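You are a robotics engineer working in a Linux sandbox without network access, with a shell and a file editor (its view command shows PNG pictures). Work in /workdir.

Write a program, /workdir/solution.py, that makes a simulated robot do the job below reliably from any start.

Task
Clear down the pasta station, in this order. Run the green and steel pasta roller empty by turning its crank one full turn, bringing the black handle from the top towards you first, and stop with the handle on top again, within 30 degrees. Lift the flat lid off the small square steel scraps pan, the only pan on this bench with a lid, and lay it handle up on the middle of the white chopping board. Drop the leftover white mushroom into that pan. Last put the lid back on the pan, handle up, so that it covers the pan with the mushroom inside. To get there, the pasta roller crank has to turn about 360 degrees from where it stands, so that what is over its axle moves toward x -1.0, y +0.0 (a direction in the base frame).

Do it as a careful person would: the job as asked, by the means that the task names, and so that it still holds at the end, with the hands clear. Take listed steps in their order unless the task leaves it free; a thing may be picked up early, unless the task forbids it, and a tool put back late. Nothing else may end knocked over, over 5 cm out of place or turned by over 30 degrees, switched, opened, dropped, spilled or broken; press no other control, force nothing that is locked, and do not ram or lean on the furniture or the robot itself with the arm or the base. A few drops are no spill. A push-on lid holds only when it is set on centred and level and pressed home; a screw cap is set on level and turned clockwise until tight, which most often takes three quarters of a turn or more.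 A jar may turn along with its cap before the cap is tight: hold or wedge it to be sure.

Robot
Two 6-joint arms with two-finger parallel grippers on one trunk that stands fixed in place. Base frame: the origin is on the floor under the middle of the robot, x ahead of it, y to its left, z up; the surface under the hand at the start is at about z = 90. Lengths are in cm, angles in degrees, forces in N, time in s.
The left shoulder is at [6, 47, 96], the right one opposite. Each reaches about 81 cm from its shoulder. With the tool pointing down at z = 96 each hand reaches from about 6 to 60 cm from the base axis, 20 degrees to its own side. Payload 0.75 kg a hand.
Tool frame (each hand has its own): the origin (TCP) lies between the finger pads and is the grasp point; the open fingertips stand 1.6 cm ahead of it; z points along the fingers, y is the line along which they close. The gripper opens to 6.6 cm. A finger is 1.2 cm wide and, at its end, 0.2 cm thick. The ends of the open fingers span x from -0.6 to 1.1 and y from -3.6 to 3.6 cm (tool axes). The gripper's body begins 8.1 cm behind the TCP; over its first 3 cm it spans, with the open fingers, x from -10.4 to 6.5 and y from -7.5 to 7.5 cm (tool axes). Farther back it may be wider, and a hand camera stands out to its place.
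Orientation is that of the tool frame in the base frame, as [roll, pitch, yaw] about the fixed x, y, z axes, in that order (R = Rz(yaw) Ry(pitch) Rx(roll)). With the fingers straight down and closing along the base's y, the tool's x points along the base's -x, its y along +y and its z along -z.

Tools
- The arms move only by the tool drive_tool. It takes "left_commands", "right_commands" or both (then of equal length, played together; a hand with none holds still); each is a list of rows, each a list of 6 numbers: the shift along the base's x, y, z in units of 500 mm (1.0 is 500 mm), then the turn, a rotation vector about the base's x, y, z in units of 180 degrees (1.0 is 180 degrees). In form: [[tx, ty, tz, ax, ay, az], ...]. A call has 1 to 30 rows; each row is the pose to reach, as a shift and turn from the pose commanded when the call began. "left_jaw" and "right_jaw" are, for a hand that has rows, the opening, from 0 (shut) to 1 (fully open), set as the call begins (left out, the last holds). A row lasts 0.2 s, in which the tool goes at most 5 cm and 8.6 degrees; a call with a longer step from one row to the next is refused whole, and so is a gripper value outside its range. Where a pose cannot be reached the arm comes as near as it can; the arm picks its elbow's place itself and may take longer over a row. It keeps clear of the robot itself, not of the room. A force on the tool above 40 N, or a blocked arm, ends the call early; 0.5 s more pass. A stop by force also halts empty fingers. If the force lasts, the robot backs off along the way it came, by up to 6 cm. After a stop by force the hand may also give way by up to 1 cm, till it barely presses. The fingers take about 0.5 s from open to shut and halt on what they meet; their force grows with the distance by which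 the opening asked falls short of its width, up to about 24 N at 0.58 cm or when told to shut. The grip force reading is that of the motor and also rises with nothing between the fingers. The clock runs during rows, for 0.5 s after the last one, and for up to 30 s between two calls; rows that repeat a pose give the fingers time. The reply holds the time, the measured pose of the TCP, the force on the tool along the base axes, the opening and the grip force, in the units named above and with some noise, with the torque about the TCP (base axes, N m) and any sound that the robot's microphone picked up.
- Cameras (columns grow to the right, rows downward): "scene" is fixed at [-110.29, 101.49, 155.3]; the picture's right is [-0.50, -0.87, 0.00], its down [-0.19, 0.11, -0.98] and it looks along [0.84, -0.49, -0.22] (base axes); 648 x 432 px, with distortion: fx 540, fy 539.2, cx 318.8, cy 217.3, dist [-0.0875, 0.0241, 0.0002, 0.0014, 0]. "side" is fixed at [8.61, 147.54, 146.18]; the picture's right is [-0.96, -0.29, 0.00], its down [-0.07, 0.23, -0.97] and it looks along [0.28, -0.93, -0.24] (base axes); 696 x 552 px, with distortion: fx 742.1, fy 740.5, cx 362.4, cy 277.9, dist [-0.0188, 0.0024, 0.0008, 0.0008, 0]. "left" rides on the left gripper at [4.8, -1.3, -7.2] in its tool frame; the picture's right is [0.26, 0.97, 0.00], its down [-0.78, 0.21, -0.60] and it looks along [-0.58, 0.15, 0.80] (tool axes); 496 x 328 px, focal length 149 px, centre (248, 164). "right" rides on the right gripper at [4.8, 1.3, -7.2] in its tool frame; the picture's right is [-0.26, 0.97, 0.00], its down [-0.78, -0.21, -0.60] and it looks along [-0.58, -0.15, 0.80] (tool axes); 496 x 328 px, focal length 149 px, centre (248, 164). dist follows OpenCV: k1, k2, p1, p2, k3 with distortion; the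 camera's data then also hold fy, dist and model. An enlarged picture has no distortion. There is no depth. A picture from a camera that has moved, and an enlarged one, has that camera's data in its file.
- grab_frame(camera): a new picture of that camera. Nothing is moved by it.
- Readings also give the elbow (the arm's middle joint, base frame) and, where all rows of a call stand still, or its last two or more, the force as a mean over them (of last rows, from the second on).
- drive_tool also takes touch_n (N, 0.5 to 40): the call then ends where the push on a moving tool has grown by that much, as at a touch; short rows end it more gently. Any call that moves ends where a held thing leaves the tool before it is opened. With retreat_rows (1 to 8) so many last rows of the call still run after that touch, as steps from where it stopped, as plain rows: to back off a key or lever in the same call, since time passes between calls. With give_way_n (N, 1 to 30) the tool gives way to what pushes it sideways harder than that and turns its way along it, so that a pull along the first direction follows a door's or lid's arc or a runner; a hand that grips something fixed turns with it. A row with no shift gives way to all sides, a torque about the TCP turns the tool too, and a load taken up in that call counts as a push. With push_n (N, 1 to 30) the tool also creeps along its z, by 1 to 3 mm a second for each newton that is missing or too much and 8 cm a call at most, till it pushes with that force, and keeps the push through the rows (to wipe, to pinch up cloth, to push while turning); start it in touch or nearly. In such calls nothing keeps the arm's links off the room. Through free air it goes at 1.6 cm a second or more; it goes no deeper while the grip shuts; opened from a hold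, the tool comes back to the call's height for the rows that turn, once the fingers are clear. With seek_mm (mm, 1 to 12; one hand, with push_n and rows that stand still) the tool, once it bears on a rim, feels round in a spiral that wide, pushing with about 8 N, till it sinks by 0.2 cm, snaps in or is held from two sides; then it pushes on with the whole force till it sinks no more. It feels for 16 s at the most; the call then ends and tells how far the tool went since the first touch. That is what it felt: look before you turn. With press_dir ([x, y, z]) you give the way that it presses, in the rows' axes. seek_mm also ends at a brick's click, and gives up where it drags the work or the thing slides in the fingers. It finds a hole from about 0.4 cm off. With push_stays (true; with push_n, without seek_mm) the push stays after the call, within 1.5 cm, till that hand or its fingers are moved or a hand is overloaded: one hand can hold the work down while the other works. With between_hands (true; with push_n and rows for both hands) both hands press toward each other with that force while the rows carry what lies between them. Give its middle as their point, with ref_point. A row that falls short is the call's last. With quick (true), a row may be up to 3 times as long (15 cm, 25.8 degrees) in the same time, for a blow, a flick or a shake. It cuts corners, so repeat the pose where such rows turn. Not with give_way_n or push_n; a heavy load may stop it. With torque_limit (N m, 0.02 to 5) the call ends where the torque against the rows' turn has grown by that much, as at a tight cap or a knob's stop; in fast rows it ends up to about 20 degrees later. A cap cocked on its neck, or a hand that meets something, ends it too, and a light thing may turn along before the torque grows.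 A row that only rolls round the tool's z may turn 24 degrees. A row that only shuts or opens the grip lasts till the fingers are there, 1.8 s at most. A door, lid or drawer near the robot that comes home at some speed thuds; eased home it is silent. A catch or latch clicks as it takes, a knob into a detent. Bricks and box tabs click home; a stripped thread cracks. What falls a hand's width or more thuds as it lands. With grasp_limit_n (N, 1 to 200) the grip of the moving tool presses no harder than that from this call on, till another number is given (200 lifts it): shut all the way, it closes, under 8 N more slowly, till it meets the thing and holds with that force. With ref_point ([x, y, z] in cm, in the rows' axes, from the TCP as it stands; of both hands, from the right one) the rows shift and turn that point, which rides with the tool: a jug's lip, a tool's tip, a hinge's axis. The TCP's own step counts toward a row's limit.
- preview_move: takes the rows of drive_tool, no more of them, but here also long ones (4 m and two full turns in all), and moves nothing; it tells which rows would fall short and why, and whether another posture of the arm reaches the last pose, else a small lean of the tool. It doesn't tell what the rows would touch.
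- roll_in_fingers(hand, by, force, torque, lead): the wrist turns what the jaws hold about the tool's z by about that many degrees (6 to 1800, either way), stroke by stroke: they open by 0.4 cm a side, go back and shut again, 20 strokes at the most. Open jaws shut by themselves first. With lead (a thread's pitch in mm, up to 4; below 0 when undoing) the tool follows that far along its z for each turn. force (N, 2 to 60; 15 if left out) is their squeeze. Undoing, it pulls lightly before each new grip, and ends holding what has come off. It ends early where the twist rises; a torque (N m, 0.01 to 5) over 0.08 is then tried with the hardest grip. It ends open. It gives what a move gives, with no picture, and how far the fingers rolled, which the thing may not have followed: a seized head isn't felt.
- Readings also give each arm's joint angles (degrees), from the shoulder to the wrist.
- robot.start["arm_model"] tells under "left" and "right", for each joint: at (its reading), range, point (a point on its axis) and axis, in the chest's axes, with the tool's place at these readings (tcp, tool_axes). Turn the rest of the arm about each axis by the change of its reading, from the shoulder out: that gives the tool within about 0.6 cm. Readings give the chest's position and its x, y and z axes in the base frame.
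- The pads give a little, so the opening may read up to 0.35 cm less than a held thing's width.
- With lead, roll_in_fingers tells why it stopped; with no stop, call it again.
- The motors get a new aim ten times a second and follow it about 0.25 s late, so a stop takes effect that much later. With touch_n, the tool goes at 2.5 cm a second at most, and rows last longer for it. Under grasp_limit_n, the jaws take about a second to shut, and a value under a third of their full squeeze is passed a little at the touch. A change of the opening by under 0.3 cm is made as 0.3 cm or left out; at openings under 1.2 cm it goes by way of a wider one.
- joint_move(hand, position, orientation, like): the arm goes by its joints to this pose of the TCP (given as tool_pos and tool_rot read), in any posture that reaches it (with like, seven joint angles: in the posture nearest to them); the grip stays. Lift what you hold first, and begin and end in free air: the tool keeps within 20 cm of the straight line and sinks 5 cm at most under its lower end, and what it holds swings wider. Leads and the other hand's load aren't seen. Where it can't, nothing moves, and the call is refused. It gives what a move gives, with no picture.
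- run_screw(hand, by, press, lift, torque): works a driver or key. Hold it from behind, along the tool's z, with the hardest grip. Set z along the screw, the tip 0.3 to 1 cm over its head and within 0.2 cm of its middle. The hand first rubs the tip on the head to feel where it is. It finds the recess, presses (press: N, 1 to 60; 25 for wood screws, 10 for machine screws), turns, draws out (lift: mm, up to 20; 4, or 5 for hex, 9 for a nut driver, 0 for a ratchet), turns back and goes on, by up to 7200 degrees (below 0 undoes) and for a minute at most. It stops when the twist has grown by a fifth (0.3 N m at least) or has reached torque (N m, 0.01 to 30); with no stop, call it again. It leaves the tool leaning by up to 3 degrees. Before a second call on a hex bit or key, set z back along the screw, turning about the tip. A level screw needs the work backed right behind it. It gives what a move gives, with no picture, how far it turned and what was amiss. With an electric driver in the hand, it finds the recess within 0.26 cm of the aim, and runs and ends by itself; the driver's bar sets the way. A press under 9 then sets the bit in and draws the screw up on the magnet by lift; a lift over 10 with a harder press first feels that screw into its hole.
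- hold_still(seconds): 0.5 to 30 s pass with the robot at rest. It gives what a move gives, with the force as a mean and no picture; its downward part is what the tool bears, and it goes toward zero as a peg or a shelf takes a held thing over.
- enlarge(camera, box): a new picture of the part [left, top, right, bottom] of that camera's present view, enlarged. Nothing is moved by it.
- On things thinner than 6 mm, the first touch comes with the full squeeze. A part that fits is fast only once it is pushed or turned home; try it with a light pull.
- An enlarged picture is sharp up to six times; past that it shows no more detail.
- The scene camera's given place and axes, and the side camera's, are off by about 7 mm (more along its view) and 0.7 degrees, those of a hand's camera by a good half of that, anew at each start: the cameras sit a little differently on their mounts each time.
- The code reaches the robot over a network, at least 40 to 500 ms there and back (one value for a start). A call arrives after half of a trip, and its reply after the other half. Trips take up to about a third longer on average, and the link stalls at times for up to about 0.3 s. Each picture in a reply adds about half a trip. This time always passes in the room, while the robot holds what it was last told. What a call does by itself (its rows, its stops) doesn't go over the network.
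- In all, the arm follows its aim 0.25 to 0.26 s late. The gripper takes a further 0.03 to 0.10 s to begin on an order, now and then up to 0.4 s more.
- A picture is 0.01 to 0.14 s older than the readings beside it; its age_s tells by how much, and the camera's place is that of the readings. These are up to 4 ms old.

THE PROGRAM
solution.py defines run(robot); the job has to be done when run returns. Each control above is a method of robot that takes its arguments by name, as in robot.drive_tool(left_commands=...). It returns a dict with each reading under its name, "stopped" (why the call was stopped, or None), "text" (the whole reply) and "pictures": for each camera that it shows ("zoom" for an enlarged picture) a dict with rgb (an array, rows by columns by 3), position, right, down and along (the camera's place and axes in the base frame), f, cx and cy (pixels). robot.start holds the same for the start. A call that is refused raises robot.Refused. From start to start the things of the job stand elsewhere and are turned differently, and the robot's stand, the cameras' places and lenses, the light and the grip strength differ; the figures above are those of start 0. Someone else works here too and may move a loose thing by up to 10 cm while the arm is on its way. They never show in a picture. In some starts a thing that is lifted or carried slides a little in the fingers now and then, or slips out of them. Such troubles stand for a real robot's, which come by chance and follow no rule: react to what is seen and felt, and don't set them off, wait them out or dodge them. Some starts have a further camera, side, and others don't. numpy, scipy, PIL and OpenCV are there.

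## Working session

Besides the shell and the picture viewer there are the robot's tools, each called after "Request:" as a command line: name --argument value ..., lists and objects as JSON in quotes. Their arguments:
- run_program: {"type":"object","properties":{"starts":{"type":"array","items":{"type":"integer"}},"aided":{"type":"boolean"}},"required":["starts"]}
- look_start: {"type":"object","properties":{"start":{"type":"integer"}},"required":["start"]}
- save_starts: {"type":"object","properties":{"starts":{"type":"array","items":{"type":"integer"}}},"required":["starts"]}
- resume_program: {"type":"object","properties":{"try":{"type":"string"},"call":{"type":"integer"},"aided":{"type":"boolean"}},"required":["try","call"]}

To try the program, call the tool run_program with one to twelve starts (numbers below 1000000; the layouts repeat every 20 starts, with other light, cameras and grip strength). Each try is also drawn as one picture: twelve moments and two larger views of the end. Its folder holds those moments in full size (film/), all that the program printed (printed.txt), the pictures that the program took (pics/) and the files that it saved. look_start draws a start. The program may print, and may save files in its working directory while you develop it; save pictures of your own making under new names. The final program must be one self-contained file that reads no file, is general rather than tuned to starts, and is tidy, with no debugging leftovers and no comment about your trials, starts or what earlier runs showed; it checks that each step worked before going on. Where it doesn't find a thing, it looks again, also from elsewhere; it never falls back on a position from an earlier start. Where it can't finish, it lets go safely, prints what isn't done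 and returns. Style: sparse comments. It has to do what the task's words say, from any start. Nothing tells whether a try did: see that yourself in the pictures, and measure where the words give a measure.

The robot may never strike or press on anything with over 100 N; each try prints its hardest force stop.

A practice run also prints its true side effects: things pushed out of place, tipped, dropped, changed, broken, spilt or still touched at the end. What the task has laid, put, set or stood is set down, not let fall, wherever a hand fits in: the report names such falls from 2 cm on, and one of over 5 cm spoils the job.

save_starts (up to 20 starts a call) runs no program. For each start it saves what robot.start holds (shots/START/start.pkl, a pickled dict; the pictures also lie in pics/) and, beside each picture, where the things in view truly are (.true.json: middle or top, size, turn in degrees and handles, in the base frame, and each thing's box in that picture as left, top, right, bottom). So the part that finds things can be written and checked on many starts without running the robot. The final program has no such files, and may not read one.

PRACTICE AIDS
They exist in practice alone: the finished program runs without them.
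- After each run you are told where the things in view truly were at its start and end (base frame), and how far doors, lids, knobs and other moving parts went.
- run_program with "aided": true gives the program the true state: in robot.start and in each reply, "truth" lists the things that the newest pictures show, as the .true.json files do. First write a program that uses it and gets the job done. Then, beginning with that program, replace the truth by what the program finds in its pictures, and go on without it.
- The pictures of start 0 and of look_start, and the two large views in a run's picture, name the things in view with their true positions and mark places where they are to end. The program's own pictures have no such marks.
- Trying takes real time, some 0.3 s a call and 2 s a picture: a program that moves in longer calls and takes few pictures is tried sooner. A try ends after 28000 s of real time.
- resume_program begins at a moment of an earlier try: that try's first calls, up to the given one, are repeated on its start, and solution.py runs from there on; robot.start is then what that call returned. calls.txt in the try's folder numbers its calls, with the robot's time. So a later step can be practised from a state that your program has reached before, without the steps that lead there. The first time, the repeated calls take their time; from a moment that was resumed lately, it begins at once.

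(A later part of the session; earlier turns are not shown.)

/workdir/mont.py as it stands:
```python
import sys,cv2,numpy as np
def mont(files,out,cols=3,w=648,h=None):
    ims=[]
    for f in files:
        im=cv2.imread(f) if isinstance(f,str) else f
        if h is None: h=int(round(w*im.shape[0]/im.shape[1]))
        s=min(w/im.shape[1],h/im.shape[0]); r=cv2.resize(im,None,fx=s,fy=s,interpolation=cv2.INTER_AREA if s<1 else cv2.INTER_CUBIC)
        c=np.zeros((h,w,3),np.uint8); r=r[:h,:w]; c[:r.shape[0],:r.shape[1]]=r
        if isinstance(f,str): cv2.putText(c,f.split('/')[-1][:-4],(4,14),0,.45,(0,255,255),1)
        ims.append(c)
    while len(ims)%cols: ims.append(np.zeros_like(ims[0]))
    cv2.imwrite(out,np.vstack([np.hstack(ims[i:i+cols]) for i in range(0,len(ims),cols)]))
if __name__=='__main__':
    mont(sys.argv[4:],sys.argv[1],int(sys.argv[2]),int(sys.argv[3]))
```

```bash
cd /workdir && cat src/e_job.py
```

```text
# The room that each thing takes, as boxes in its own frame; the hands also keep out from behind the roller.
EXTENTS = {
    "roller": [([-6.5, -1.5, -12], [14, 23, 5.6]), ([13, -40, -12], [50, 0, 30])],
    "crank": [([-1.1, -8.5, 8.3], [1.1, 0, 10.5]), ([-0.7, -1.9, 0], [0.7, 0, 10])],
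    "pan": [([-8.6, -8, -7], [8.6, 8, 0])],
    "lid": [([-8.7, -8, -0.3], [8.7, 8, 0]), ([-2.9, -0.4, 0], [2.9, 0.4, 2.8])],
    "board": [([-13, -18, -1.2], [13, 18, 0])],
    "mushroom": [([-2.3, -2.3, 0], [2.3, 2.3, 3.1])],
}
# Places to look from: x, y, z, heading, lean. The first is where the hand waits.
LOOKOUTS = {
    "left": [(22, 34, 122, -10, 35), (26, 42, 124, 5, 55), (26, 26, 120, -20, 18), (30, 48, 122, -10, 20),
             (40, 30, 122, -60, 20)],
    "right": [(24, -27, 122, 25, 35), (32, -17, 122, 35, 25), (30, -20, 122, 0, 15)],
}
CARRY_HEIGHT = PAN_TOP + 2.5


def level(height):
    return np.zeros(6), [-200, -200, 0], [200, 200, height]


def leaning(x, y, z, heading, lean):
    return compose(np.array([x, y, z, heading, 0, 0], float), [0, 0, 0, 0, 0, -lean])


def rests_on_pan(lid):
    return lid[2] > PAN_TOP - 1 and not tilted(lid)


def lid_holds():
    """The ways to hold the lid's handle, as tool poses in the lid's frame, and how awkward each is."""
    roll, lean = grid(np.arange(-30, 31, 10), np.arange(10, 56, 9)).T
    axes = Rotation.from_euler("XY", np.c_[roll, -lean], degrees=True).as_matrix()
    holds = backed(pose_of(np.tile([0, 0, LID_BAR], (len(axes), 1)), axes), FINGERTIP - 1.3)
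    fits = clearance(raised(holds, 50), gripper_hull(3.0), [level(50)]) > 0.4
    return holds[fits], (np.abs(roll) / 14 + np.abs(lean - 30) / 25)[fits]


class Job:
    def __init__(self, robot):
        room = room_axes(View(robot.start["pictures"]["scene"]))
        self.arms = self.left, self.right = Arm(robot, "left", room), Arm(robot, "right", room)
        self.at, self.unopened, self.lid_end = {}, True, None

    def boxes(self, *left_out):
        return [level(BENCH - 1)] + [(pose, *box) for name, pose in self.at.items() if name not in left_out
                                     for box in EXTENTS[name]]

    def other(self, arm):
        return self.right if arm is self.left else self.left

    def wait(self, arm):
        arm.travel(leaning(*LOOKOUTS[arm.side][0]), self.boxes())

    def bring(self, arm, goal):
        """Takes one hand to the goal, with the other out of its way."""
        self.wait(self.other(arm))
        arm.travel(goal, self.boxes())

    def sight(self, name, arm):
        """Looks for a thing from where the hand is, and notes its place if it shows."""
        pose = spot(arm, name, self.at)
        if pose is None:
            return False
        pose[2] = {"pan": PAN_TOP, "board": BOARD_TOP}.get(name, pose[2])
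        self.at[name] = pose
        if name == "roller":
            self.at["crank"] = pose
        if name == "lid" and self.unopened and rests_on_pan(pose):
            self.at["pan"] = at_height(pose, PAN_TOP)
        return True

    def look_down(self, name, arm):
        x, y, z = self.at[name][:3]
        heading = np.degrees(np.arctan2(y - arm.shoulder[1], x - arm.shoulder[0]))
        views = np.array([backed(leaning(x, y, max(z, PAN_TOP), heading, lean), 16) for lean in range(15, 51, 5)])
        self.bring(arm, views[np.minimum(arm.leeway(views), 1).argmax()])
        return self.sight(name, arm)

    def seek(self, name, first):
        for arm in (first, self.other(first)):
            for lookout in LOOKOUTS[arm.side]:
                self.bring(arm, leaning(*lookout))
                if self.sight(name, arm):
                    return True
        return False

    def find(self, name, arm, from_above=False):
        if not (from_above and self.look_down(name, arm) or self.seek(name, arm)):
            raise Stuck(f"the {name} is nowhere to be seen")

    def approach(self, name, plan, distances):
        """Closes in on a thing, looking again on the way; plan() gives the arm and its grip."""
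        for looks in [distances] * 3 + [distances[:1]] * 3:
            arm, grip = plan()
            planned = self.at[name]
            hold = relative(planned, grip)
            for distance in looks:
                goal = backed(compose(self.at[name], hold), distance)
                if distance == looks[0]:
                    self.bring(arm, goal)
                else:
                    arm.settle(goal, 2.0)
                if not self.sight(name, arm) or apart(self.at[name], planned) > 6:
                    self.find(name, arm)
                    break
                if np.abs((self.at[name] - planned) / [2.5, 2.5, 1.5, 20, 12, 12]).max() > 1:
                    break
            else:
                return arm, hold
        raise Stuck(f"the {name} does not stay in sight")

    def survey(self):
        for name in ("roller", "lid", "mushroom"):
            self.find(name, self.left)
        self.find("board", self.right)

    def crank_stroke(self, angle):
        """The best next stroke. The handle does not spin, so the hand turns along with it."""
        options = grid(np.arange(-10, 80, 5), np.minimum([25, 35, 45, 55, 65], 360 - angle),
                       [1, 0.75, 0.5], [12, 20], [1.2, 2.0])
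        lean, arc, share, side, depth = options.T
        progress = np.linspace(0, 1, 9)[:, None]
        turned, leans = np.radians(angle + progress * arc), lean + progress * arc * share
        poses = compose(self.at["roller"], np.stack(np.broadcast_arrays(
            -CRANK_RADIUS * np.sin(turned), -6.8, CRANK_RADIUS * np.cos(turned), -90, side, -leans), -1))
        poses[..., :3] += attitude(poses)[..., 2] * (FINGERTIP - depth)[:, None]
        hull = gripper_hull(2.6)
        gap = np.minimum(clearance(poses, hull, self.boxes("crank")),
                         clearance(poses, hull[hull[:, 2] > 4], [level(BENCH + 3)])).min(0)
        leeway = self.left.leeway(poses).min(0)
        merit = 4 * np.minimum(gap, 1.2) + 1.5 * np.minimum(leeway, 1.5) + 0.4 * np.minimum(leeway, 6)
        merit += arc / 30 - arc * (1 - share) / 25 + depth + side / 200 - np.maximum(leans[-1] - 85, 0) / 5
        best = np.argmax(merit - np.abs(leans[4] - 45) / 100)
        return poses[:, best], depth[best]

    def see_crank(self, near):
        """The crank's angle, as seen from just off its handle."""
        grip = self.crank_stroke(min(near, 359))[0][0]
        for place in (backed(grip, 12), backed(grip, 7), raised(backed(grip, 12), 5)):
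            self.bring(self.left, place)
            angle = crank_angle(self.left, self.at["roller"], near)
            if angle is not None:
                self.at["crank"] = compose(self.at["roller"], [0, 0, 0, 0, 0, -angle])
                return angle
        raise Stuck("the crank's handle is nowhere to be seen")

    def turn_crank(self):
        arm, angle = self.left, 0.0
        self.approach("roller", lambda: (arm, self.crank_stroke(0.0)[0][0]), (14, 7))
        for _ in range(30):
            stroke, depth = self.crank_stroke(angle)
            way, boxes = path([arm.aim, stroke[0]]), self.boxes("crank")
            arm.jaws(max([3.4] + [w for w in (4.5, 5.5) if clearance(way, gripper_hull(w), boxes).min() > 1.2]))
            arm.settle(stroke[0], 2.0)
            if arm.grip(1.3, 3.0):
                arm.follow(stroke)
            if arm.holding:
                x, _, z = relative(self.at["roller"], backed(arm.pose, depth - FINGERTIP))[:3]
                angle += wrapped(np.degrees(np.arctan2(-x, z)) - angle, 360)
                self.at["crank"] = compose(self.at["roller"], [0, 0, 0, 0, 0, -angle])
                arm.follow(arm.pose)
            if not arm.holding or angle > 352:
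                arm.jaws(4.5)
                arm.follow(backed(arm.aim, 8))
                arm.jaws(FULL_OPENING)
                angle = self.see_crank(angle)
                if abs(angle - 360) < 15:
                    return
        raise Stuck("the crank does not come round")

    def lid_route(self, goals):
        """The arm, hold, and the lid's start and end for the next carry towards one of the goals.

        Where no arm reaches both ends with ease, the lid changes hands on the board."""
        holds, awkward = lid_holds()
        rests = compose(self.at["board"], grid([-4, 0], [-11, -8, -5, 5, 8, 11], LID_THICKNESS, range(0, 180, 15), 0, 0))
        rests = rests[clearance(rests, LID_PLATE, self.boxes("lid", "board")[1:]) > 2.3]
        places = np.vstack([self.at["lid"], rests, goals])
        both_ways = np.array([places, compose(places, [0, 0, 0, 180, 0, 0])])
        grips = compose(both_ways[:, :, None], holds)
        lifted = grips + (CARRY_HEIGHT - places[:, 2])[:, None, None] * np.r_[UP, 0, 0, 0]
        cramped = np.minimum(clearance(grips, gripper_hull(3.0), self.boxes("lid", "board", "mushroom")[1:]) - 1.2, 0)
        leeway = np.array([arm.leeway(np.array([grips, lifted, backed(grips, 13)])).min(0) for arm in self.arms])
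        ease = np.minimum(leeway, 6) + 2 * np.minimum(leeway, 1) + 4 * cramped - awkward
        best, lids = ease.max(1), both_ways[ease.argmax(1), np.arange(len(places))[:, None]]
        ways = compose(raised(np.linspace(lids[:, :1], lids, 12, axis=1), 3), holds)
        midway = np.array([arm.leeway(way).min(0) for arm, way in zip(self.arms, ways)])
        first = np.minimum(np.minimum(best[:, :1], best), 3 * midway - 2 - awkward)
        onward = np.minimum(best[:, :, None], best[:, None, -len(goals):]).max((0, 2, 3)) - 3.0
        onward[0], onward[-len(goals):] = -np.inf, np.inf
        first = np.minimum(first, onward[:, None] + 0.01 * first) - 0.002 * apart(places, goals[0])[:, None]
        side, end, hold = np.unravel_index(first.argmax(), first.shape)
        if midway[side, end, hold] < -2:
            raise Stuck("the lid is out of reach")
        return self.arms[side], holds[hold], lids[side, 0, hold], lids[side, end, hold]

    def plan_lid(self, goals):
        arm, hold, self.at["lid"], self.lid_end = self.lid_route(goals)
        return arm, compose(self.at["lid"], hold)

    def carry_way(self, start, end, hold):
        """The lowest level way for the lid that clears what lies between."""
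        top = max(carried(start, LID_PLATE)[:, 2].max(), end[2] - LID_THICKNESS) + 2.5
        ends = np.array([np.r_[pose[:2], top, pose[3], 0, 0] for pose in (start, end)])
        way, boxes = np.vstack([ends[0], path(ends, 2.0, 4.0)]), self.boxes("lid", "board")
        ways = np.array([raised(way, rise) for rise in np.arange(0, max(CARRY_HEIGHT - top, 0) + 1, 1.0)])
        gaps = np.minimum(clearance(ways, LID_PLATE, boxes), clearance(compose(ways, hold), gripper_hull(1), boxes))
        return ways[np.minimum(gaps.min(1), 1.2).argmax()]

    def carry_lid(self, arm, hold, end):
        """Lifts the lid and sets it down at the end; False if it left the fingers on the way."""
        way, self.unopened = self.carry_way(self.at["lid"], end, hold), False
        arm.follow(compose(way[0], hold), step=1.0)
        for _ in range(3):
            done = np.abs(compose(way, hold) - arm.aim).sum(1).argmin()
            if not arm.holding or arm.follow(compose(way[done:], hold)):
                break
        if arm.holding:
            hold = held_lid(arm, hold)
            arm.settle(compose(raised(end, 1.2), hold))
        if arm.holding:
            arm.follow(compose(raised(end, -0.3), hold), step=0.5)
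        self.at["lid"] = end if arm.holding else np.r_[arm.aim[:2], BOARD_TOP, arm.aim[3], 0, 0]
        return arm.holding

    def move_lid(self, goals):
        """Takes the lid one leg of its way; returns the arm if it has set the lid down at a goal."""
        before = self.at["lid"]
        arm, hold = self.approach("lid", lambda: self.plan_lid(goals), (13, 5))
        end = self.lid_end
        arrives = apart(end, goals[0]) < 0.1
        if apart(before, end) < 4 and apart(before, self.at["lid"]) < 1.5:
            end = end + (self.at["lid"] - before) * [1, 1, 0, 0, 0, 0]
        arm.jaws(3.2)
        arm.settle(compose(self.at["lid"], hold))
        set_down = arm.grip(0.25, 1.2) and self.carry_lid(arm, hold, end)
        arm.jaws(3.2)
        arm.follow(raised(backed(arm.aim, 2), 2), backed(arm.aim, 13))
        arm.jaws(FULL_OPENING)
        if not set_down:
            self.find("lid", arm, from_above=True)
        return arm if set_down and arrives else None

    def lid_to_board(self):
        for _ in range(9):
            if self.move_lid(compose(self.at["board"], grid(0, 0, LID_THICKNESS, range(0, 180, 15), 0, 0))):
                self.find("board", self.right)
                self.find("lid", self.right)
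                if apart(self.at["lid"], self.at["board"]) < 2 and not tilted(self.at["lid"]):
                    return
        raise Stuck("the lid does not come to lie on the middle of the board")

    def plan_mushroom(self):
        headings = compose(self.at["mushroom"], grid(0, 0, CAP_MIDDLE, range(-180, 180, 15), 0, 0))
        leans = grid(0, 0, 0, 0, 0, [20, 0, -10, -20, -30, -40])
        grips = backed(compose(headings[:, None], leans), FINGERTIP - 0.9)
        way = np.array([backed(grips, distance) for distance in (0, 4, 10)])
        gap = clearance(way, gripper_hull(FULL_OPENING), self.boxes("mushroom", "board")[1:]).min(0)
        merits = np.array([np.minimum(arm.leeway(way).min(0), 6) + 2 * min(arm.leeway(self.drop_pose(arm)), 0)
                           for arm in self.arms])
        merits += 3 * np.minimum(gap, 2.5) - np.abs(leans[:, 5] + 20) / 15
        merits -= np.abs(self.left.joints(grips)[..., 5]) / 90
        side, heading, lean = np.unravel_index(merits.argmax(), merits.shape)
        return self.arms[side], grips[heading, lean]

    def drop_pose(self, arm):
        """A low and easy pose in the pan for a hand with the mushroom."""
        options = grid(0, 0, np.arange(-3.5, 2.1, 0.5), range(-165, 165, 15), range(-30, 31, 15), range(-45, 1, 15))
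        poses = compose(self.at["pan"] * [1, 1, 1, 0, 0, 0], options)
        walls = [(self.at["pan"], *wall) for wall in PAN.blocks] + self.boxes("pan", "mushroom", "board")
        gap = clearance(poses, gripper_hull(5.6), walls)
        leeway = np.minimum(arm.leeway(poses), arm.leeway(raised(poses, 7)))
        merit = 4 * np.minimum(gap, 2.2) + np.minimum(leeway, 4) + np.minimum(leeway, 1) - options[:, 2]
        return poses[np.argmax(merit - np.abs(poses - arm.aim)[:, 3:].sum(1) / 25)]

    def take_mushroom(self):
        arm, hold = self.approach("mushroom", self.plan_mushroom, (13, 4))
        grip = compose(self.at["mushroom"], hold)
        arm.settle(backed(grip, 1.5))
        arm.settle(grip)
        if not arm.grip(2.0, 5.2, force=5):  # fingertips that bear on the bench stall in so light a grip
            arm.follow(raised(arm.pose, 0.3))
            arm.grip(2.0, 5.2, force=5)
        return arm, grip

    def bring_into_pan(self, arm):
        for _ in range(4):
            drop, planned = self.drop_pose(arm), self.at["pan"]
            above = arm.follow(at_height(arm.aim, PAN_TOP + 5), at_height(drop, PAN_TOP + 5.5), step=1.5)
            if not arm.holding:
                return
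            if not (above and self.sight("pan", arm)):
                self.find("pan", arm, from_above=True)
            elif apart(planned, self.at["pan"]) < 3:
                arm.settle(self.drop_pose(arm), 1.5)
                return
        raise Stuck("the pan does not stay in sight")

    def mushroom_to_pan(self):
        for _ in range(7):
            arm, grip = self.take_mushroom()
            try:
                if arm.holding:
                    self.bring_into_pan(arm)
            except Stuck:
                arm.travel(grip, self.boxes("mushroom"))
                raise
            self.at["mushroom"] = np.r_[arm.aim[:2], BENCH, 0, 0, 0]
            arm.jaws(5.7)
            arm.follow(at_height(arm.aim, PAN_TOP + 6), step=1.5)
            arm.jaws(FULL_OPENING)
            self.find("pan", arm, from_above=True)
            if not self.sight("mushroom", arm):
                self.seek("mushroom", arm)
            if (np.abs(relative(self.at["pan"], self.at["mushroom"])[:2]) < 7).all():
                return
        raise Stuck("the mushroom does not get into the pan")

    def lid_to_pan(self):
        for allowed in np.minimum(np.arange(0.6, 1.5, 0.1), 1):
            arm, _, start, end = self.lid_route(raised(self.at["pan"], LID_THICKNESS)[None])
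            if rests_on_pan(end) and not rests_on_pan(start):  # seen by the same arm, its errors cancel
                if not self.look_down("pan", arm) and not tilted(start):
                    self.find("pan", arm)
            arm = self.move_lid(raised(self.at["pan"], LID_THICKNESS)[None])
            if arm:
                self.find("lid", arm, from_above=True)
                lid, pan = self.at["lid"], self.at["pan"]
                if rests_on_pan(lid) and apart(lid, pan) + abs(wrapped(lid[3] - pan[3], 180)) / 10 < allowed:
                    return
        raise Stuck("the lid does not come to cover the pan")

    def stand_clear(self):
        for arm in self.arms:
            if arm.width < FULL_OPENING - 0.3:
                arm.jaws(min(arm.width + 2, FULL_OPENING))
                arm.follow(backed(arm.aim, 8))
                arm.jaws(FULL_OPENING)
            self.wait(arm)


def run(robot):
    job = Job(robot)
    steps = [("look over the bench", job.survey), ("turn the crank", job.turn_crank),
             ("lay the lid on the board", job.lid_to_board), ("put the mushroom in the pan", job.mushroom_to_pan),
             ("cover the pan", job.lid_to_pan)]
    try:
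        while steps:
            steps[0][1]()
            steps.pop(0)
    except (Stuck, robot.Refused) as trouble:
        print(f"Not done: {'; '.join(name for name, _ in steps)} ({trouble}).")
    try:
        job.stand_clear()
    except (Stuck, robot.Refused) as trouble:
        print(f"Not done: stand clear ({trouble}).")
```

```bash
cd /workdir && cat src/t_log.py && cat dev/sub.py dev/t10.py dev/t18.py dev/t13.py dev/ls.py; ls runs runs/024_start53
```

```text
# ---- dev: logging
import pickle, time
np.set_printoptions(suppress=True); VERBOSE=False; LOG=[]; TRUTH={}; MOVES=[]
NAMES={'roller':'pasta roller crank','lid':'sixth-size lid','pan':'sixth-size pan','board':'white prep board','mushroom':'mushroom'}
def true_pose(name):
    t=TRUTH.get(NAMES[name])
    if t is None: return None
    if name=='roller': return np.r_[t['pivot'],0,0,0]
    z={'lid':t['foot_top_z'][0]+.3,'pan':t['foot_top_z'][1],'board':t['foot_top_z'][1],'mushroom':t['foot_top_z'][0]}[name]
    return np.r_[t['centre'][:2],z,0 if name=='mushroom' else wrapped(t['yaw']-90*(name=='board'),180),0,0]
class Spy:
    def __init__(s,r): s.r=r; s.start=r.start; s.Refused=r.Refused; s.note(r.start)
    def note(s,r):
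        for t in r.get('truth') or []:
            old=TRUTH.get(t['name'])
            if old and (VERBOSE or t['name']!='mushroom' or max(t['centre'][2],old['centre'][2])<92) and t['name'] in('mushroom','sixth-size pan','white prep board') and np.abs(np.subtract(old['centre'],t['centre'])).max()>.7: print('  *',t['name'][-8:],old['centre'],'>',t['centre'])
            TRUTH[t['name']]=t
        if r.get('stopped'): print('  STOP',r.get('clock'),r['stopped'][:150])
        if 'out of reach' in r.get('text',''): print('  SHORT',r.get('clock'),[l[-90:] for l in r['text'].split('\n') if 'out of reach' in l])
        if 'heard' in r.get('text','') or 'sound' in r.get('text',''): print('  SOUND',[l for l in r['text'].split('\n') if 'heard' in l or 'sound' in l])
        return r
    def __getattr__(s,k): return lambda **kw: s.note(getattr(s.r,k)(**kw))
def keep(tag,arm,views,at,**more):
    LOG.append(dict(tag=tag,side=arm.side,views=[{**v.__dict__,'cache':{},'clear':(v.clear*255).astype(np.uint8)} for v in views],tool=arm.pose,width=arm.width,at=dict(at),true={n:true_pose(n) for n in NAMES},raw={n:TRUTH.get(k) for n,k in NAMES.items()},clock=arm.reading['clock'],**more))
_run=run
def run(robot):
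    try: _run(Spy(robot))
    finally: pickle.dump(LOG,open('log.pkl','wb')); pickle.dump(MOVES,open('moves.pkl','wb'))
_route=Job.lid_route
def lid_route(self,goals):
    t=time.time(); r=_route(self,goals); a=r[0]
    if VERBOSE: print('route',a.side,r[1][3:].round(),r[2].round(1)[:4],r[3].round(1)[:4],'lee %.1f %.1f'%(a.leeway(compose(r[2],r[1])),a.leeway(compose(r[3],r[1]))),'%.1fs'%(time.time()-t))
    return r
Job.lid_route=lid_route

_spot,_closer,_look,_crank,_held=spot,Arm.closer,Arm.look,crank_angle,held_lid
SEEN=[]
def look(self): v=_look(self); SEEN[:]=[v]; return v
def closer(self,view,points): z=_closer(self,view,points); SEEN.append(z); return z
Arm.look,Arm.closer=look,closer
def spot(arm,name,at):
    t0=time.process_time(); p=_spot(arm,name,at); t=true_pose(name); keep(name,arm,SEEN,at,found=p,zeros=arm.zeros,mount=arm.mount)
    if p is None: print(' ',len(LOG)-1,name,arm.side[0],'not seen')
    elif t is not None:
        err=p-t; err[3]=wrapped(err[3],180)
        if np.abs(err[:3]).max()>1.5 or abs(err[3])>4 or tilted(p) or len(SEEN)>2: print(' ',len(LOG)-1,name,arm.side[0],'err',err.round(1),len(SEEN))
    elif name in at and (apart(p,at[name])>2.5 or tilted(p)) or len(SEEN)>2: print(' ',len(LOG)-1,name,arm.side[0],'now',p.round(1),len(SEEN))
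    return p
def crank_angle(arm,roller,near):
    a=_crank(arm,roller,near); keep('crank',arm,SEEN,{'roller':roller},near=near,found=a)
    if a is None or abs(a-near)>6 or near<340: print('  crank',round(near),a)
    return a
def held_lid(arm,hold):
    h=_held(arm,hold); keep('held',arm,SEEN,{},hold=hold,found=h); d=relative(hold,h)
    if h is hold or np.abs(d[:3]).max()>1 or np.abs(d[3:]).max()>6: print(' ',len(LOG)-1,'held',arm.width,d.round(1))
    return h

_grip=Arm.grip
def grip(self,least,most,force=200):
    ok=_grip(self,least,most,force)
    if not ok: print('  grip failed',self.side,least,self.width,self.reading['clock'])
    if force<10 and VERBOSE:
        v=self.placed(self.robot.enlarge(camera=self.side,box=[165,70,331,180])['pictures']['zoom']); keep('mgrip',self,[v],{})
    return ok
Arm.grip=grip

_follow,_route2=Arm.follow,Arm.route
def follow(self,*goals,**k):
    lee=self.leeway(path(np.vstack([self.aim,*goals]))); ok=_follow(self,*goals,**k)
    miss=self.pose-np.vstack(goals)[-1]; MOVES.append((self.side,self.reading['clock'],self.holding,ok,lee.min(),miss,len(np.vstack(goals))))
    if lee.min()<-1.5: print('  lee',self.side,self.reading['clock'],lee.min().round(1))
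    if ok and np.abs(miss/[1,1,1,2,2,2]).max()>1.3 and not self.holding: print('  miss',self.side,self.reading['clock'],miss.round(1))
    return ok
Arm.follow=follow
def sub(f,a,b):
    f='/workdir/src/'+f; s=open(f).read(); assert s.count(a)==1,(f,a,s.count(a)); open(f,'w').write(s.replace(a,b))
a,b,c,d,e,t='a_base.py','b_view.py','c_things.py','d_arm.py','e_job.py','t_log.py'
from lg import *
import json
# plan the lid's legs in all layouts from the truth
for k in range(20):
    class R: start=pickle.load(open(f'/workdir/shots/{k}/start.pkl','rb'))
    T={}
    for f in glob.glob(f'/workdir/shots/{k}/pics/*.true.json'):
        d=json.load(open(f))
        for t in (d if isinstance(d,list) else d['things']): T[t['name']]=t
    j=Job(R)
    try:
        p=T['sixth-size lid']; b=T['white prep board']
    except KeyError as x: print(k,'missing',x); continue
    pan=np.r_[p['centre'][:2],PAN_TOP,wrapped(p['yaw'],180),0,0]
    j.at=dict(pan=pan,lid=raised(pan,.3),board=np.r_[b['centre'][:2],BOARD_TOP,wrapped(b['yaw']-90,180),0,0],roller=np.r_[T['pasta roller crank']['pivot'],0,0,0])
    out=[]
    for goals in (compose(j.at['board'], grid(0, 0, LID_THICKNESS, range(0, 180, 15), 0, 0)),raised(pan,.3)[None]):
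        for _ in range(4):
            t0=time.time(); a,hold,s,en=j.lid_route(goals); dt=time.time()-t0
            P=compose(j.carry_way(s,en,hold),hold)
            out.append('%s%d>%d h%d,%d lee%.1f'%(a.side[0],s[3],en[3],hold[4],hold[5],a.leeway(P).min()))
            j.at['lid']=en
            if apart(en,goals[0])<.1: break
        out.append('|')
    print(k,' '.join(out),'%.1fs'%dt)
from lg import *
class R: start=pickle.load(open('/workdir/shots/0/start.pkl','rb'))
j=Job(R)
def view_at(arm,pose):
    pic=R.start['pictures'][arm.side]; v=View(pic); read=arm.measured()
    v.hide_fingers(DOWN@arm.mount,attitude(read)@DOWN,6.6); v.clear=cv2.erode(v.clear,np.ones((9,9)))
    return v,attitude(read).T@v.axes
pans=grid([46,53,60],[2,12,21],PAN_TOP,0,0,0)
mush=grid([29,40,50,59],[16,28,43],91,0,0,0)[:,:3]
def score(arm,v,A,L):
    pose=leaning(*L); v.axes=attitude(pose)@A; v.position=carried(pose,arm.mount)[0]
    f=lambda sh,off:np.array([v.sees(v.project(carried(p+off,sh.outline(1.,v.eye(p+off))[0]))).mean() for p in pans])
    m=np.array([v.sees(v.project(p+grid([-3,3],[-3,3],0))).all() for p in mush])
    return f(ROLLER,[10.5,31.6,5,0,0,0]),f(LID,0),m,f(BOARD,[-2,-29,-5.3,0,0,0]),arm.leeway(pose)

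arm=j.left; v,A=view_at(arm,None); out=[]
for L in grid([22,26,30],[22,32,42,52],[122,127],range(-50,21,10),range(15,61,5)):
    w=backed(leaning(*L),20)[:2]-arm.shoulder[:2]
    if arm.leeway(leaning(*L))>3 and w[0]>4.5 and np.hypot(*w)>9: s=score(arm,v,A,L); out.append((L,[x.mean() for x in s[:3]],[x.min() for x in s[:2]],w,arm.joints(leaning(*L))))
for w in ([1,0,0],[0,1,1],[1,1,1],[2,1,.3],[0,0,1]):
    print(w)
    for L,m,mn,ww,q in sorted(out,key=lambda o:-np.dot(o[1],w)-np.dot(o[2],w[:2])*.5)[:5]: print('  ',L,np.array(m),np.array(mn),ww.round(),q.round())
from lg import *
SH={'lid':LID,'pan':PAN,'board':BOARD,'roller':ROLLER}
ims=[]
for spec in sys.argv[1:]:
    run,ids=spec.split(':'); E=list(entries(run))
    for i in ids.split(','):
        k=-1 if i.endswith('z') else 0; e=E[int(i.rstrip('z'))]; v=e['views'][k]; f=e.get('found'); sh=SH.get(e['tag'])
        if e['tag']=='crank': sh=ROLLER if f is None else CRANK; f=compose(e['at']['roller'],[0,0,0,0,0,-(f or 0)])
        if e['tag']=='held': sh=HELD_LID; f=compose(e['tool'],relative(f,np.zeros(6)))
        q=quality(v,sh,f) if sh and f is not None else 0
        im=draw(v,sh,f,s=1,text='%s %s %s q%.2f'%(e['id'],e['tag'],e['side'],q))
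        if e['tag']=='mushroom' and f is not None: cv2.circle(im,tuple(v.project(f[:3]+UP*1.25).astype(int).tolist()),14,(0,0,255),1)
        ims.append(im)
mont(ims,'/workdir/my/a.png',4,490)
from lg import *
for e in entries(sys.argv[1],sys.argv[2] if len(sys.argv)>2 else '.'):
    f=e.get('found'); t=e['true'].get(e['tag'])
    print(e['id'].split(':')[1],e['tag'],e['side'][0],round(e['clock']),'w',e['width'],'tool',e['tool'].round(0).astype(int).tolist(),None if f is None else np.round(f,1).tolist(),'' if t is None else t[:4].round(1).tolist())
runs:
002_start2
003_start2
004_start2
005_start9
006_start1
006_start10
006_start13
006_start14
006_start17
006_start18
006_start4
006_start7
007_start2
007_start4
008_start2
008_start4
008_start5
009_start2
009_start4
010_start13
010_start4
010_start5
011_start2
011_start4
012_start0
012_start1
012_start4
013_start0
013_start13
013_start18
014_start0
014_start13
014_start14
014_start15
014_start17
014_start19
014_start3
014_start8
015_start3
016_start11
016_start12
016_start13
016_start16
016_start17
016_start4
016_start6
017_start0
018_start20
018_start21
018_start22
018_start24
018_start25
018_start27
019_start33
020_start33
021_start33
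022_start26
022_start28
022_start33
023_start23
023_start29
023_start30
023_start31
023_start32
023_start34
023_start35
023_start36
024_start37
024_start38
024_start39
024_start40
024_start43
024_start44
024_start45
024_start52
024_start53
024_start56

runs/024_start53:
calls.txt
film
film.png
log.pkl
moves.pkl
pics
printed.txt
solution.py
```

```bash
cd /workdir && cat runs/024_start53/printed.txt | cut -c1-200; cd dev; python ls.py 024_start53 | cut -c1-170; cat t16.py; cat lg.py
```

```text
  26 held 0.53 [-0.1 -0.   0.  -0.  -4.3 19.4]
  27 lid l now [ 45.3  17.1  94.7  -4.1  16.6 -16.8] 2
  28 pan l not seen
  29 lid l now [ 45.6  16.9  95.1  -4.8  16.5 -16.4] 2
  30 lid l now [ 45.8  17.1  95.2  -4.5  16.  -16.1] 2
  32 lid l now [ 45.7  17.3  94.6  -1.1  16.6 -16.2] 2
  33 pan l not seen
  34 lid l now [ 46.1  17.1  95.2  -1.1  17.  -16.3] 2
  35 lid l now [ 46.1  17.2  95.2  -1.3  16.4 -15.9] 2
  STOP 420.1 stopped in row 6 (left hand): the held thing left the tool; the commanded pose is now the measured one
  36 lid l now [45.6 15.  93.8 -0.1 26.4  0.5] 2
  37 pan l now [ 48.3  30.9  96.5 -42.7   0.   -0. ] 2
  38 lid l now [45.8 15.1 94.3  0.1 28.3  0.3] 2
  39 lid l now [45.7 15.  94.3 -0.1 28.2  0.3] 2
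0 roller l 7 w 6.61 tool [22, 33, 123, -8, -5, -39] [58.7, 50.7, 101.3, 0.4, -0.0, -0.0] 
1 lid l 7 w 6.61 tool [22, 33, 123, -8, -5, -39] [48.1, 18.7, 96.9, 0.0, -0.0, -0.0] 
2 mushroom l 7 w 6.61 tool [22, 33, 123, -8, -5, -39] [41.1, 36.3, 90.0, 0.0, 0.0, 0.0] 
3 board r 4 w 6.61 tool [24, -27, 121, 22, 15, -29] [46.6, -10.3, 91.2, -0.2, -0.0, -0.0] 
4 roller l 19 w 6.61 tool [51, 39, 121, -89, 20, -34] [58.1, 51.4, 101.4, -0.1, -0.0, 0.0] 
5 roller l 24 w 6.61 tool [54, 42, 116, -90, 19, -34] [58.2, 51.4, 101.4, 0.1, -0.0, 0.0] 
6 crank l 127 w 6.61 tool [51, 41, 118, -90, 20, -44] 361.5 
7 lid l 133 w 6.61 tool [38, 16, 108, -15, 13, -48] [48.5, 18.9, 96.8, -0.2, -0.0, 0.0] 
8 lid l 138 w 6.61 tool [45, 18, 102, -15, 13, -48] [48.3, 19.0, 96.9, -0.6, -0.0, -0.0] 
9 held l 156 w 0.57 tool [42, -5, 101, -91, -46, -18] [-0.3, -0.1, 2.2, -14.5, 14.5, -47.9] 
10 lid r 180 w 6.61 tool [43, -13, 104, 89, 38, 0] [42.6, -4.5, 91.0, 90.1, -0.0, -0.0] 
11 lid r 185 w 6.61 tool [43, -8, 98, 90, 37, 0] [42.7, -4.9, 91.2, 89.1, -0.0, 0.0] 
12 held r 203 w 0.53 tool [46, -10, 96, 0, -1, -37] [-0.3, 0.0, 2.4, -1.5, 0.5, -38.6] 
13 board r 215 w 6.61 tool [24, -27, 122, 21, 14, -32] [46.4, -9.8, 91.2, -0.2, -0.0, 0.0] 
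14 lid r 215 w 6.61 tool [24, -27, 122, 21, 14, -32] [47.2, -10.2, 91.0, -1.2, -0.0, -0.0] 
15 mushroom l 223 w 6.61 tool [36, 38, 104, -14, -5, -19] [41.0, 36.8, 90.0, 0.0, 0.0, 0.0] 
16 mushroom l 226 w 6.61 tool [39, 37, 96, -14, -5, -19] [40.9, 36.8, 90.0, 0.0, 0.0, 0.0] 
17 pan l 241 w 4.18 tool [48, 19, 102, -15, 0, -15] [48.0, 19.1, 96.5, -0.6, -0.0, -0.0] 
18 pan l 253 w 6.57 tool [45, 21, 112, -33, -9, -12] [47.9, 19.2, 96.5, 0.4, 0.0, 0.0] 
19 mushroom l 253 w 6.57 tool [45, 21, 112, -33, -9, -12] [48.6, 19.2, 90.0, 0.0, 0.0, 0.0] 
20 lid r 264 w 6.61 tool [38, -10, 102, -1, -1, -46] [46.9, -10.4, 91.2, -1.2, 0.0, 0.0] 
21 lid r 269 w 6.61 tool [43, -10, 97, -1, -1, -46] [46.5, -10.4, 91.2, -0.7, -0.0, 0.0] 
22 held r 289 w 0.53 tool [42, -5, 96, 111, 44, 15] [-0.5, 0.0, 2.3, 0.1, -0.2, -46.7] 
23 pan l 310 w 6.57 tool [44, 22, 112, -33, -9, -12] [47.9, 19.2, 96.5, 0.3, 0.0, 0.0] 
24 lid l 317 w 6.57 tool [38, 4, 103, -70, -42, -23] [42.5, -5.7, 91.4, -75.0, 0.0, -0.0] 
25 lid l 322 w 6.57 tool [41, -2, 97, -71, -42, -23] [42.4, -5.4, 91.5, -75.3, 0.0, -0.0] 
26 held l 339 w 0.53 tool [48, 19, 101, -7, 7, -46] [-0.3, -0.1, 2.5, -4.5, 4.7, -26.6] 
27 lid l 351 w 6.61 tool [44, 22, 112, -33, -8, -12] [45.3, 17.1, 94.7, -4.1, 16.6, -16.8] 
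28 pan l 356 w 6.61 tool [44, 22, 112, -33, -8, -13] None 
29 lid l 364 w 6.61 tool [33, 16, 103, -8, 2, -62] [45.6, 16.9, 95.1, -4.8, 16.5, -16.4] 
30 lid l 369 w 6.61 tool [40, 16, 100, -8, 1, -62] [45.8, 17.1, 95.2, -4.5, 16.0, -16.1] 
31 held l 380 w 0.68 tool [48, 19, 104, 7, -7, -46] [-0.4, 0.0, 2.5, 9.1, -7.8, -46.5] 
32 lid l 394 w 6.57 tool [45, 22, 112, -33, -9, -12] [45.7, 17.3, 94.6, -1.1, 16.6, -16.2] 
33 pan l 398 w 6.57 tool [45, 22, 112, -33, -8, -12] None 
34 lid l 406 w 6.57 tool [33, 16, 103, -6, 4, -62] [46.1, 17.1, 95.2, -1.1, 17.0, -16.3] 
35 lid l 411 w 6.57 tool [41, 16, 100, -6, 4, -62] [46.1, 17.2, 95.2, -1.3, 16.4, -15.9] 
36 lid l 429 w 6.61 tool [42, 20, 112, -36, -10, -12] [45.6, 15.0, 93.8, -0.1, 26.4, 0.5] 
37 pan l 434 w 6.61 tool [45, 21, 113, -32, -9, -12] [48.3, 30.9, 96.5, -42.7, 0.0, -0.0] 
38 lid l 441 w 6.61 tool [36, 10, 105, -20, 17, -49] [45.8, 15.1, 94.3, 0.1, 28.3, 0.3] 
39 lid l 446 w 6.61 tool [42, 12, 100, -21, 19, -49] [45.7, 15.0, 94.3, -0.1, 28.2, 0.3] 
40 held l 460 w 0.68 tool [48, 31, 103, -32, -30, -37] [-0.2, 0.1, 3.0, 3.4, -2.6, -43.3] 
41 lid l 471 w 6.61 tool [45, 32, 113, -20, -6, -14] [48.3, 31.1, 96.3, -42.8, -0.0, -0.0] 
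from lg import *
R=[]
for d in sorted(glob.glob('/workdir/runs/02[34]*')):
    for e in pickle.load(open(d+'/log.pkl','rb')):
        if e['tag']=='held': R.append((e['hold'][5],e['width'],e['found'][0],e['found'][2],e['found'][5]-e['hold'][5],e['found'][4]-e['hold'][4]))
R=np.array(R)
for lo,hi in((0,.6),(.6,1)):
    r=R[(R[:,1]>lo)&(R[:,1]<=hi)]; r=r[np.argsort(r[:,2])]
    print('width',lo,hi,len(r)); print(' '.join('%d:x%.1f,z%.1f>%.0f'%(-a[0],a[2],a[3],a[4]) for a in r))
import pickle,sys,glob,re,time
sys.path.insert(0,'/workdir')
from mont import mont
exec(''.join(open('/workdir/src/'+f).read() for f in('a_base.py','b_view.py','c_things.py','d_arm.py','e_job.py')))
np.set_printoptions(suppress=True,linewidth=200,precision=2)
def entries(pat,tag='.'):
    for d in sorted(glob.glob('/workdir/runs/'+pat)):
        for i,e in enumerate(pickle.load(open(d+'/log.pkl','rb'))):
            if re.match(tag,e['tag']):
                vs=[]
                for a in e['views']:
                    v=View.__new__(View); v.__dict__.update(a); v.clear=v.clear.astype(np.float32)/255; v.cache={}; vs.append(v)
                e['views']=vs; e['id']=d.split('/')[-1].replace('start','')+':%d'%i; yield e
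def draw(view,shape=None,pose=None,s=1,im=None,col=(0,0,255),text=None):
    if im is None: im=cv2.resize(view.rgb[:,:,::-1].copy(),None,fx=s,fy=s,interpolation=cv2.INTER_CUBIC)
    if shape is not None and pose is not None:
        P=shape.outline(.8,attitude(pose).T@(view.position-pose[:3]))[0]
        for u,v in (view.project(carried(pose,P))+.5)*s-.5: cv2.circle(im,(int(u*16),int(v*16)),14,col,-1,cv2.LINE_AA,4)
    if text: cv2.putText(im,text,(4,im.shape[0]-6),0,.5,(0,255,255),1)
    return im
```

```bash
cd /workdir/dev && python t10.py; python t16.py 2>&1 | tail -70
```

```text
0 l0>-74 h5,-55 lee2.7 r105>0 h0,-37 lee8.2 | r0>105 h0,-37 lee8.2 l-74>0 h5,-55 lee2.7 | 0.8s
1 r0>0 h13,-47 lee1.2 | r0>0 h13,-47 lee1.2 | 0.9s
2 l0>-60 h0,-55 lee1.7 r119>29 h-17,-29 lee7.2 | r29>119 h-17,-29 lee7.2 l-60>0 h0,-55 lee1.7 | 0.8s
3 l0>-74 h5,-55 lee2.7 r105>0 h0,-37 lee8.2 | r0>105 h0,-37 lee8.2 l-74>0 h5,-55 lee2.7 | 0.8s
4 l0>-90 h13,-47 lee1.2 r90>29 h-13,-47 lee4.6 | r29>-15 h13,-47 lee2.7 l-15>0 h-5,-55 lee2.9 | 0.8s
5 l0>-74 h5,-55 lee2.7 r105>0 h0,-37 lee8.2 | r0>105 h0,-37 lee8.2 l-74>0 h5,-55 lee2.7 | 0.8s
6 r0>0 h13,-47 lee1.2 | r0>0 h13,-47 lee1.2 | 0.8s
7 l0>-74 h5,-55 lee2.7 r105>0 h0,-37 lee8.2 | r0>105 h0,-37 lee8.2 l-74>0 h5,-55 lee2.7 | 0.8s
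8 l0>-60 h0,-55 lee1.7 r119>29 h-17,-29 lee7.2 | r29>119 h-17,-29 lee7.2 l-60>0 h0,-55 lee1.7 | 0.8s
9 l0>-74 h5,-55 lee2.7 r105>0 h0,-37 lee8.2 | r0>105 h0,-37 lee8.2 l-74>0 h5,-55 lee2.7 | 0.8s
10 l0>-74 h5,-55 lee2.7 r105>0 h0,-37 lee8.2 | r0>105 h0,-37 lee8.2 l-74>0 h5,-55 lee2.7 | 0.9s
11 l0>-74 h5,-55 lee2.7 r105>0 h0,-37 lee8.2 | r0>105 h0,-37 lee8.2 l-74>0 h5,-55 lee2.7 | 0.8s
12 l0>-60 h0,-55 lee1.7 r119>29 h-17,-29 lee7.2 | r29>119 h-17,-29 lee7.2 l-60>0 h0,-55 lee1.7 | 0.7s
13 l0>-90 h6,-46 lee4.2 r90>0 h0,-37 lee8.5 | r0>89 h0,-46 lee3.5 l-90>0 h6,-46 lee6.2 | 0.8s
14 r0>0 h13,-47 lee1.2 | r0>0 h13,-47 lee1.2 | 0.8s
15 l0>-74 h5,-55 lee2.7 r105>0 h0,-37 lee8.2 | r0>105 h0,-37 lee8.2 l-74>0 h5,-55 lee2.7 | 0.8s
16 l0>-74 h5,-55 lee2.7 r105>0 h0,-37 lee8.2 | r0>105 h0,-37 lee8.2 l-74>0 h5,-55 lee2.7 | 0.8s
17 l0>-74 h6,-46 lee4.1 r105>59 h0,-46 lee8.3 | r59>105 h0,-46 lee8.3 l-74>0 h6,-46 lee4.1 | 0.8s
18 l0>-60 h0,-55 lee1.7 r119>29 h-17,-29 lee7.2 | r29>119 h-17,-29 lee7.2 l-60>0 h0,-55 lee1.7 | 0.8s
19 l0>-74 h6,-46 lee4.1 r105>59 h0,-46 lee8.3 | r59>105 h0,-46 lee8.3 l-74>0 h6,-46 lee4.1 | 0.9s
width 0 0.6 30
37:x-0.5,z2.4>-1 46:x-0.5,z2.3>-1 38:x-0.4,z2.5>-1 38:x-0.3,z2.4>-0 36:x-0.3,z2.4>-2 28:x-0.3,z2.4>-0 36:x-0.3,z2.4>-1 47:x-0.3,z2.2>-0 46:x-0.3,z2.5>20 37:x-0.2,z2.4>-1 37:x-0.2,z2.4>0 46:x-0.2,z2.3>0 28:x-0.2,z2.4>0 29:x-0.1,z2.5>0 28:x-0.1,z2.6>0 28:x-0.1,z2.7>10 54:x-0.1,z2.1>1 28:x-0.1,z2.6>5 38:x-0.1,z2.4>5 28:x-0.1,z2.3>-0 36:x-0.0,z2.4>-1 28:x0.0,z2.7>-1 28:x0.1,z2.5>1 28:x0.1,z2.5>0 27:x0.1,z2.5>-0 29:x0.1,z2.6>2 28:x0.1,z2.5>6 28:x0.2,z2.7>14 28:x0.2,z2.7>14 27:x0.2,z2.5>-0
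width 0.6 1 39
47:x-0.6,z2.4>-0 47:x-0.6,z2.5>-0 46:x-0.4,z2.5>-0 47:x-0.4,z2.5>0 55:x-0.3,z2.5>0 47:x-0.3,z2.4>1 55:x-0.2,z2.7>3 37:x-0.2,z2.6>0 46:x-0.2,z3.0>3 55:x-0.2,z2.5>0 55:x-0.2,z2.4>0 55:x-0.2,z2.3>1 55:x-0.2,z2.6>-0 55:x-0.2,z2.5>1 37:x-0.2,z2.7>1 38:x-0.2,z2.6>-0 54:x-0.2,z2.5>0 54:x-0.2,z2.4>1 55:x-0.1,z2.4>-0 55:x-0.1,z2.4>0 54:x-0.1,z2.3>1 55:x-0.1,z2.4>1 55:x-0.1,z2.3>1 55:x-0.1,z2.4>1 55:x-0.0,z2.6>1 47:x-0.0,z2.5>0 47:x-0.0,z2.5>1 55:x-0.0,z2.4>0 55:x-0.0,z2.3>1 46:x-0.0,z2.5>1 54:x-0.0,z2.7>0 55:x0.0,z2.4>0 55:x0.0,z2.5>0 46:x0.1,z2.5>1 55:x0.1,z2.3>0 55:x0.1,z2.5>1 55:x0.2,z3.0>10 55:x0.2,z2.5>1 55:x0.2,z2.4>1
```

```bash
cd /workdir && cat runs/024_start52/printed.txt | cut -c1-200; cd dev; python ls.py 024_start52 | cut -c1-170; python t13.py 024_start52:0,4,5,6,7,8,9,10
```

```text
  1 lid l not seen
  2 lid l not seen
  6 roller l not seen
  7 roller l now [ 64.   46.2 101.4   0.3   0.   -0. ] 2
  grip failed left 1.3 1.18 97.0
  crank 85 80.48424192768954
  grip failed left 1.3 1.09 111.8
  crank 80 63.98424192768954
  grip failed left 1.3 1.26 125.9
  crank 64 60.98424192768954
  grip failed left 1.3 1.26 139.9
  crank 61 56.48424192768954
  crank 56 39.98424192768954
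  grip failed left 1.3 0.0 172.3
  crank 40 None
  crank 40 None
  crank 40 None
Not done: turn the crank; lay the lid on the board; put the mushroom in the pan; cover the pan (the crank's handle is nowhere to be seen).
0 roller l 8 w 6.59 tool [22, 34, 122, -9, -7, -33] [75.8, 50.9, 101.8, 12.4, 0.0, 0.0] 
1 lid l 8 w 6.59 tool [22, 34, 122, -9, -7, -33] None 
2 lid l 14 w 6.59 tool [26, 41, 124, 2, 6, -54] None 
3 lid l 21 w 6.59 tool [26, 25, 120, -19, -6, -17] [53.6, 14.4, 96.1, 0.3, 0.0, 0.0] 
4 mushroom l 25 w 6.59 tool [22, 34, 122, -8, -5, -35] [39.6, 19.6, 90.0, 0.0, 0.0, 0.0] 
5 board r 4 w 6.59 tool [24, -27, 122, 23, 13, -34] [51.1, -14.7, 91.2, -0.1, -0.0, 0.0] 
6 roller l 36 w 6.59 tool [65, 38, 115, -87, 23, -74] None 
7 roller l 45 w 6.59 tool [22, 34, 122, -8, -5, -34] [64.0, 46.2, 101.4, 0.3, 0.0, -0.0] 
8 roller l 54 w 6.59 tool [54, 34, 118, -90, 20, -55] [66.1, 46.1, 101.1, -0.6, 0.0, -0.0] 
9 roller l 58 w 6.59 tool [61, 37, 114, -90, 19, -55] [66.1, 46.0, 100.9, 3.8, 0.0, 0.0] 
10 crank l 104 w 6.57 tool [52, 34, 111, -87, 22, -29] 80.5 
11 crank l 118 w 6.59 tool [52, 34, 112, -87, 21, -29] 64.0 
12 crank l 133 w 6.57 tool [53, 36, 115, -87, 13, -30] 61.0 
13 crank l 147 w 6.55 tool [53, 36, 115, -87, 13, -30] 56.5 
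14 crank l 165 w 6.59 tool [53, 34, 115, -87, 22, -34] 40.0 
15 crank l 179 w 6.55 tool [54, 36, 117, -88, 14, -40] None 
16 crank l 181 w 6.55 tool [57, 37, 113, -87, 14, -39] None 
17 crank l 184 w 6.55 tool [54, 36, 122, -88, 14, -40] None 
```

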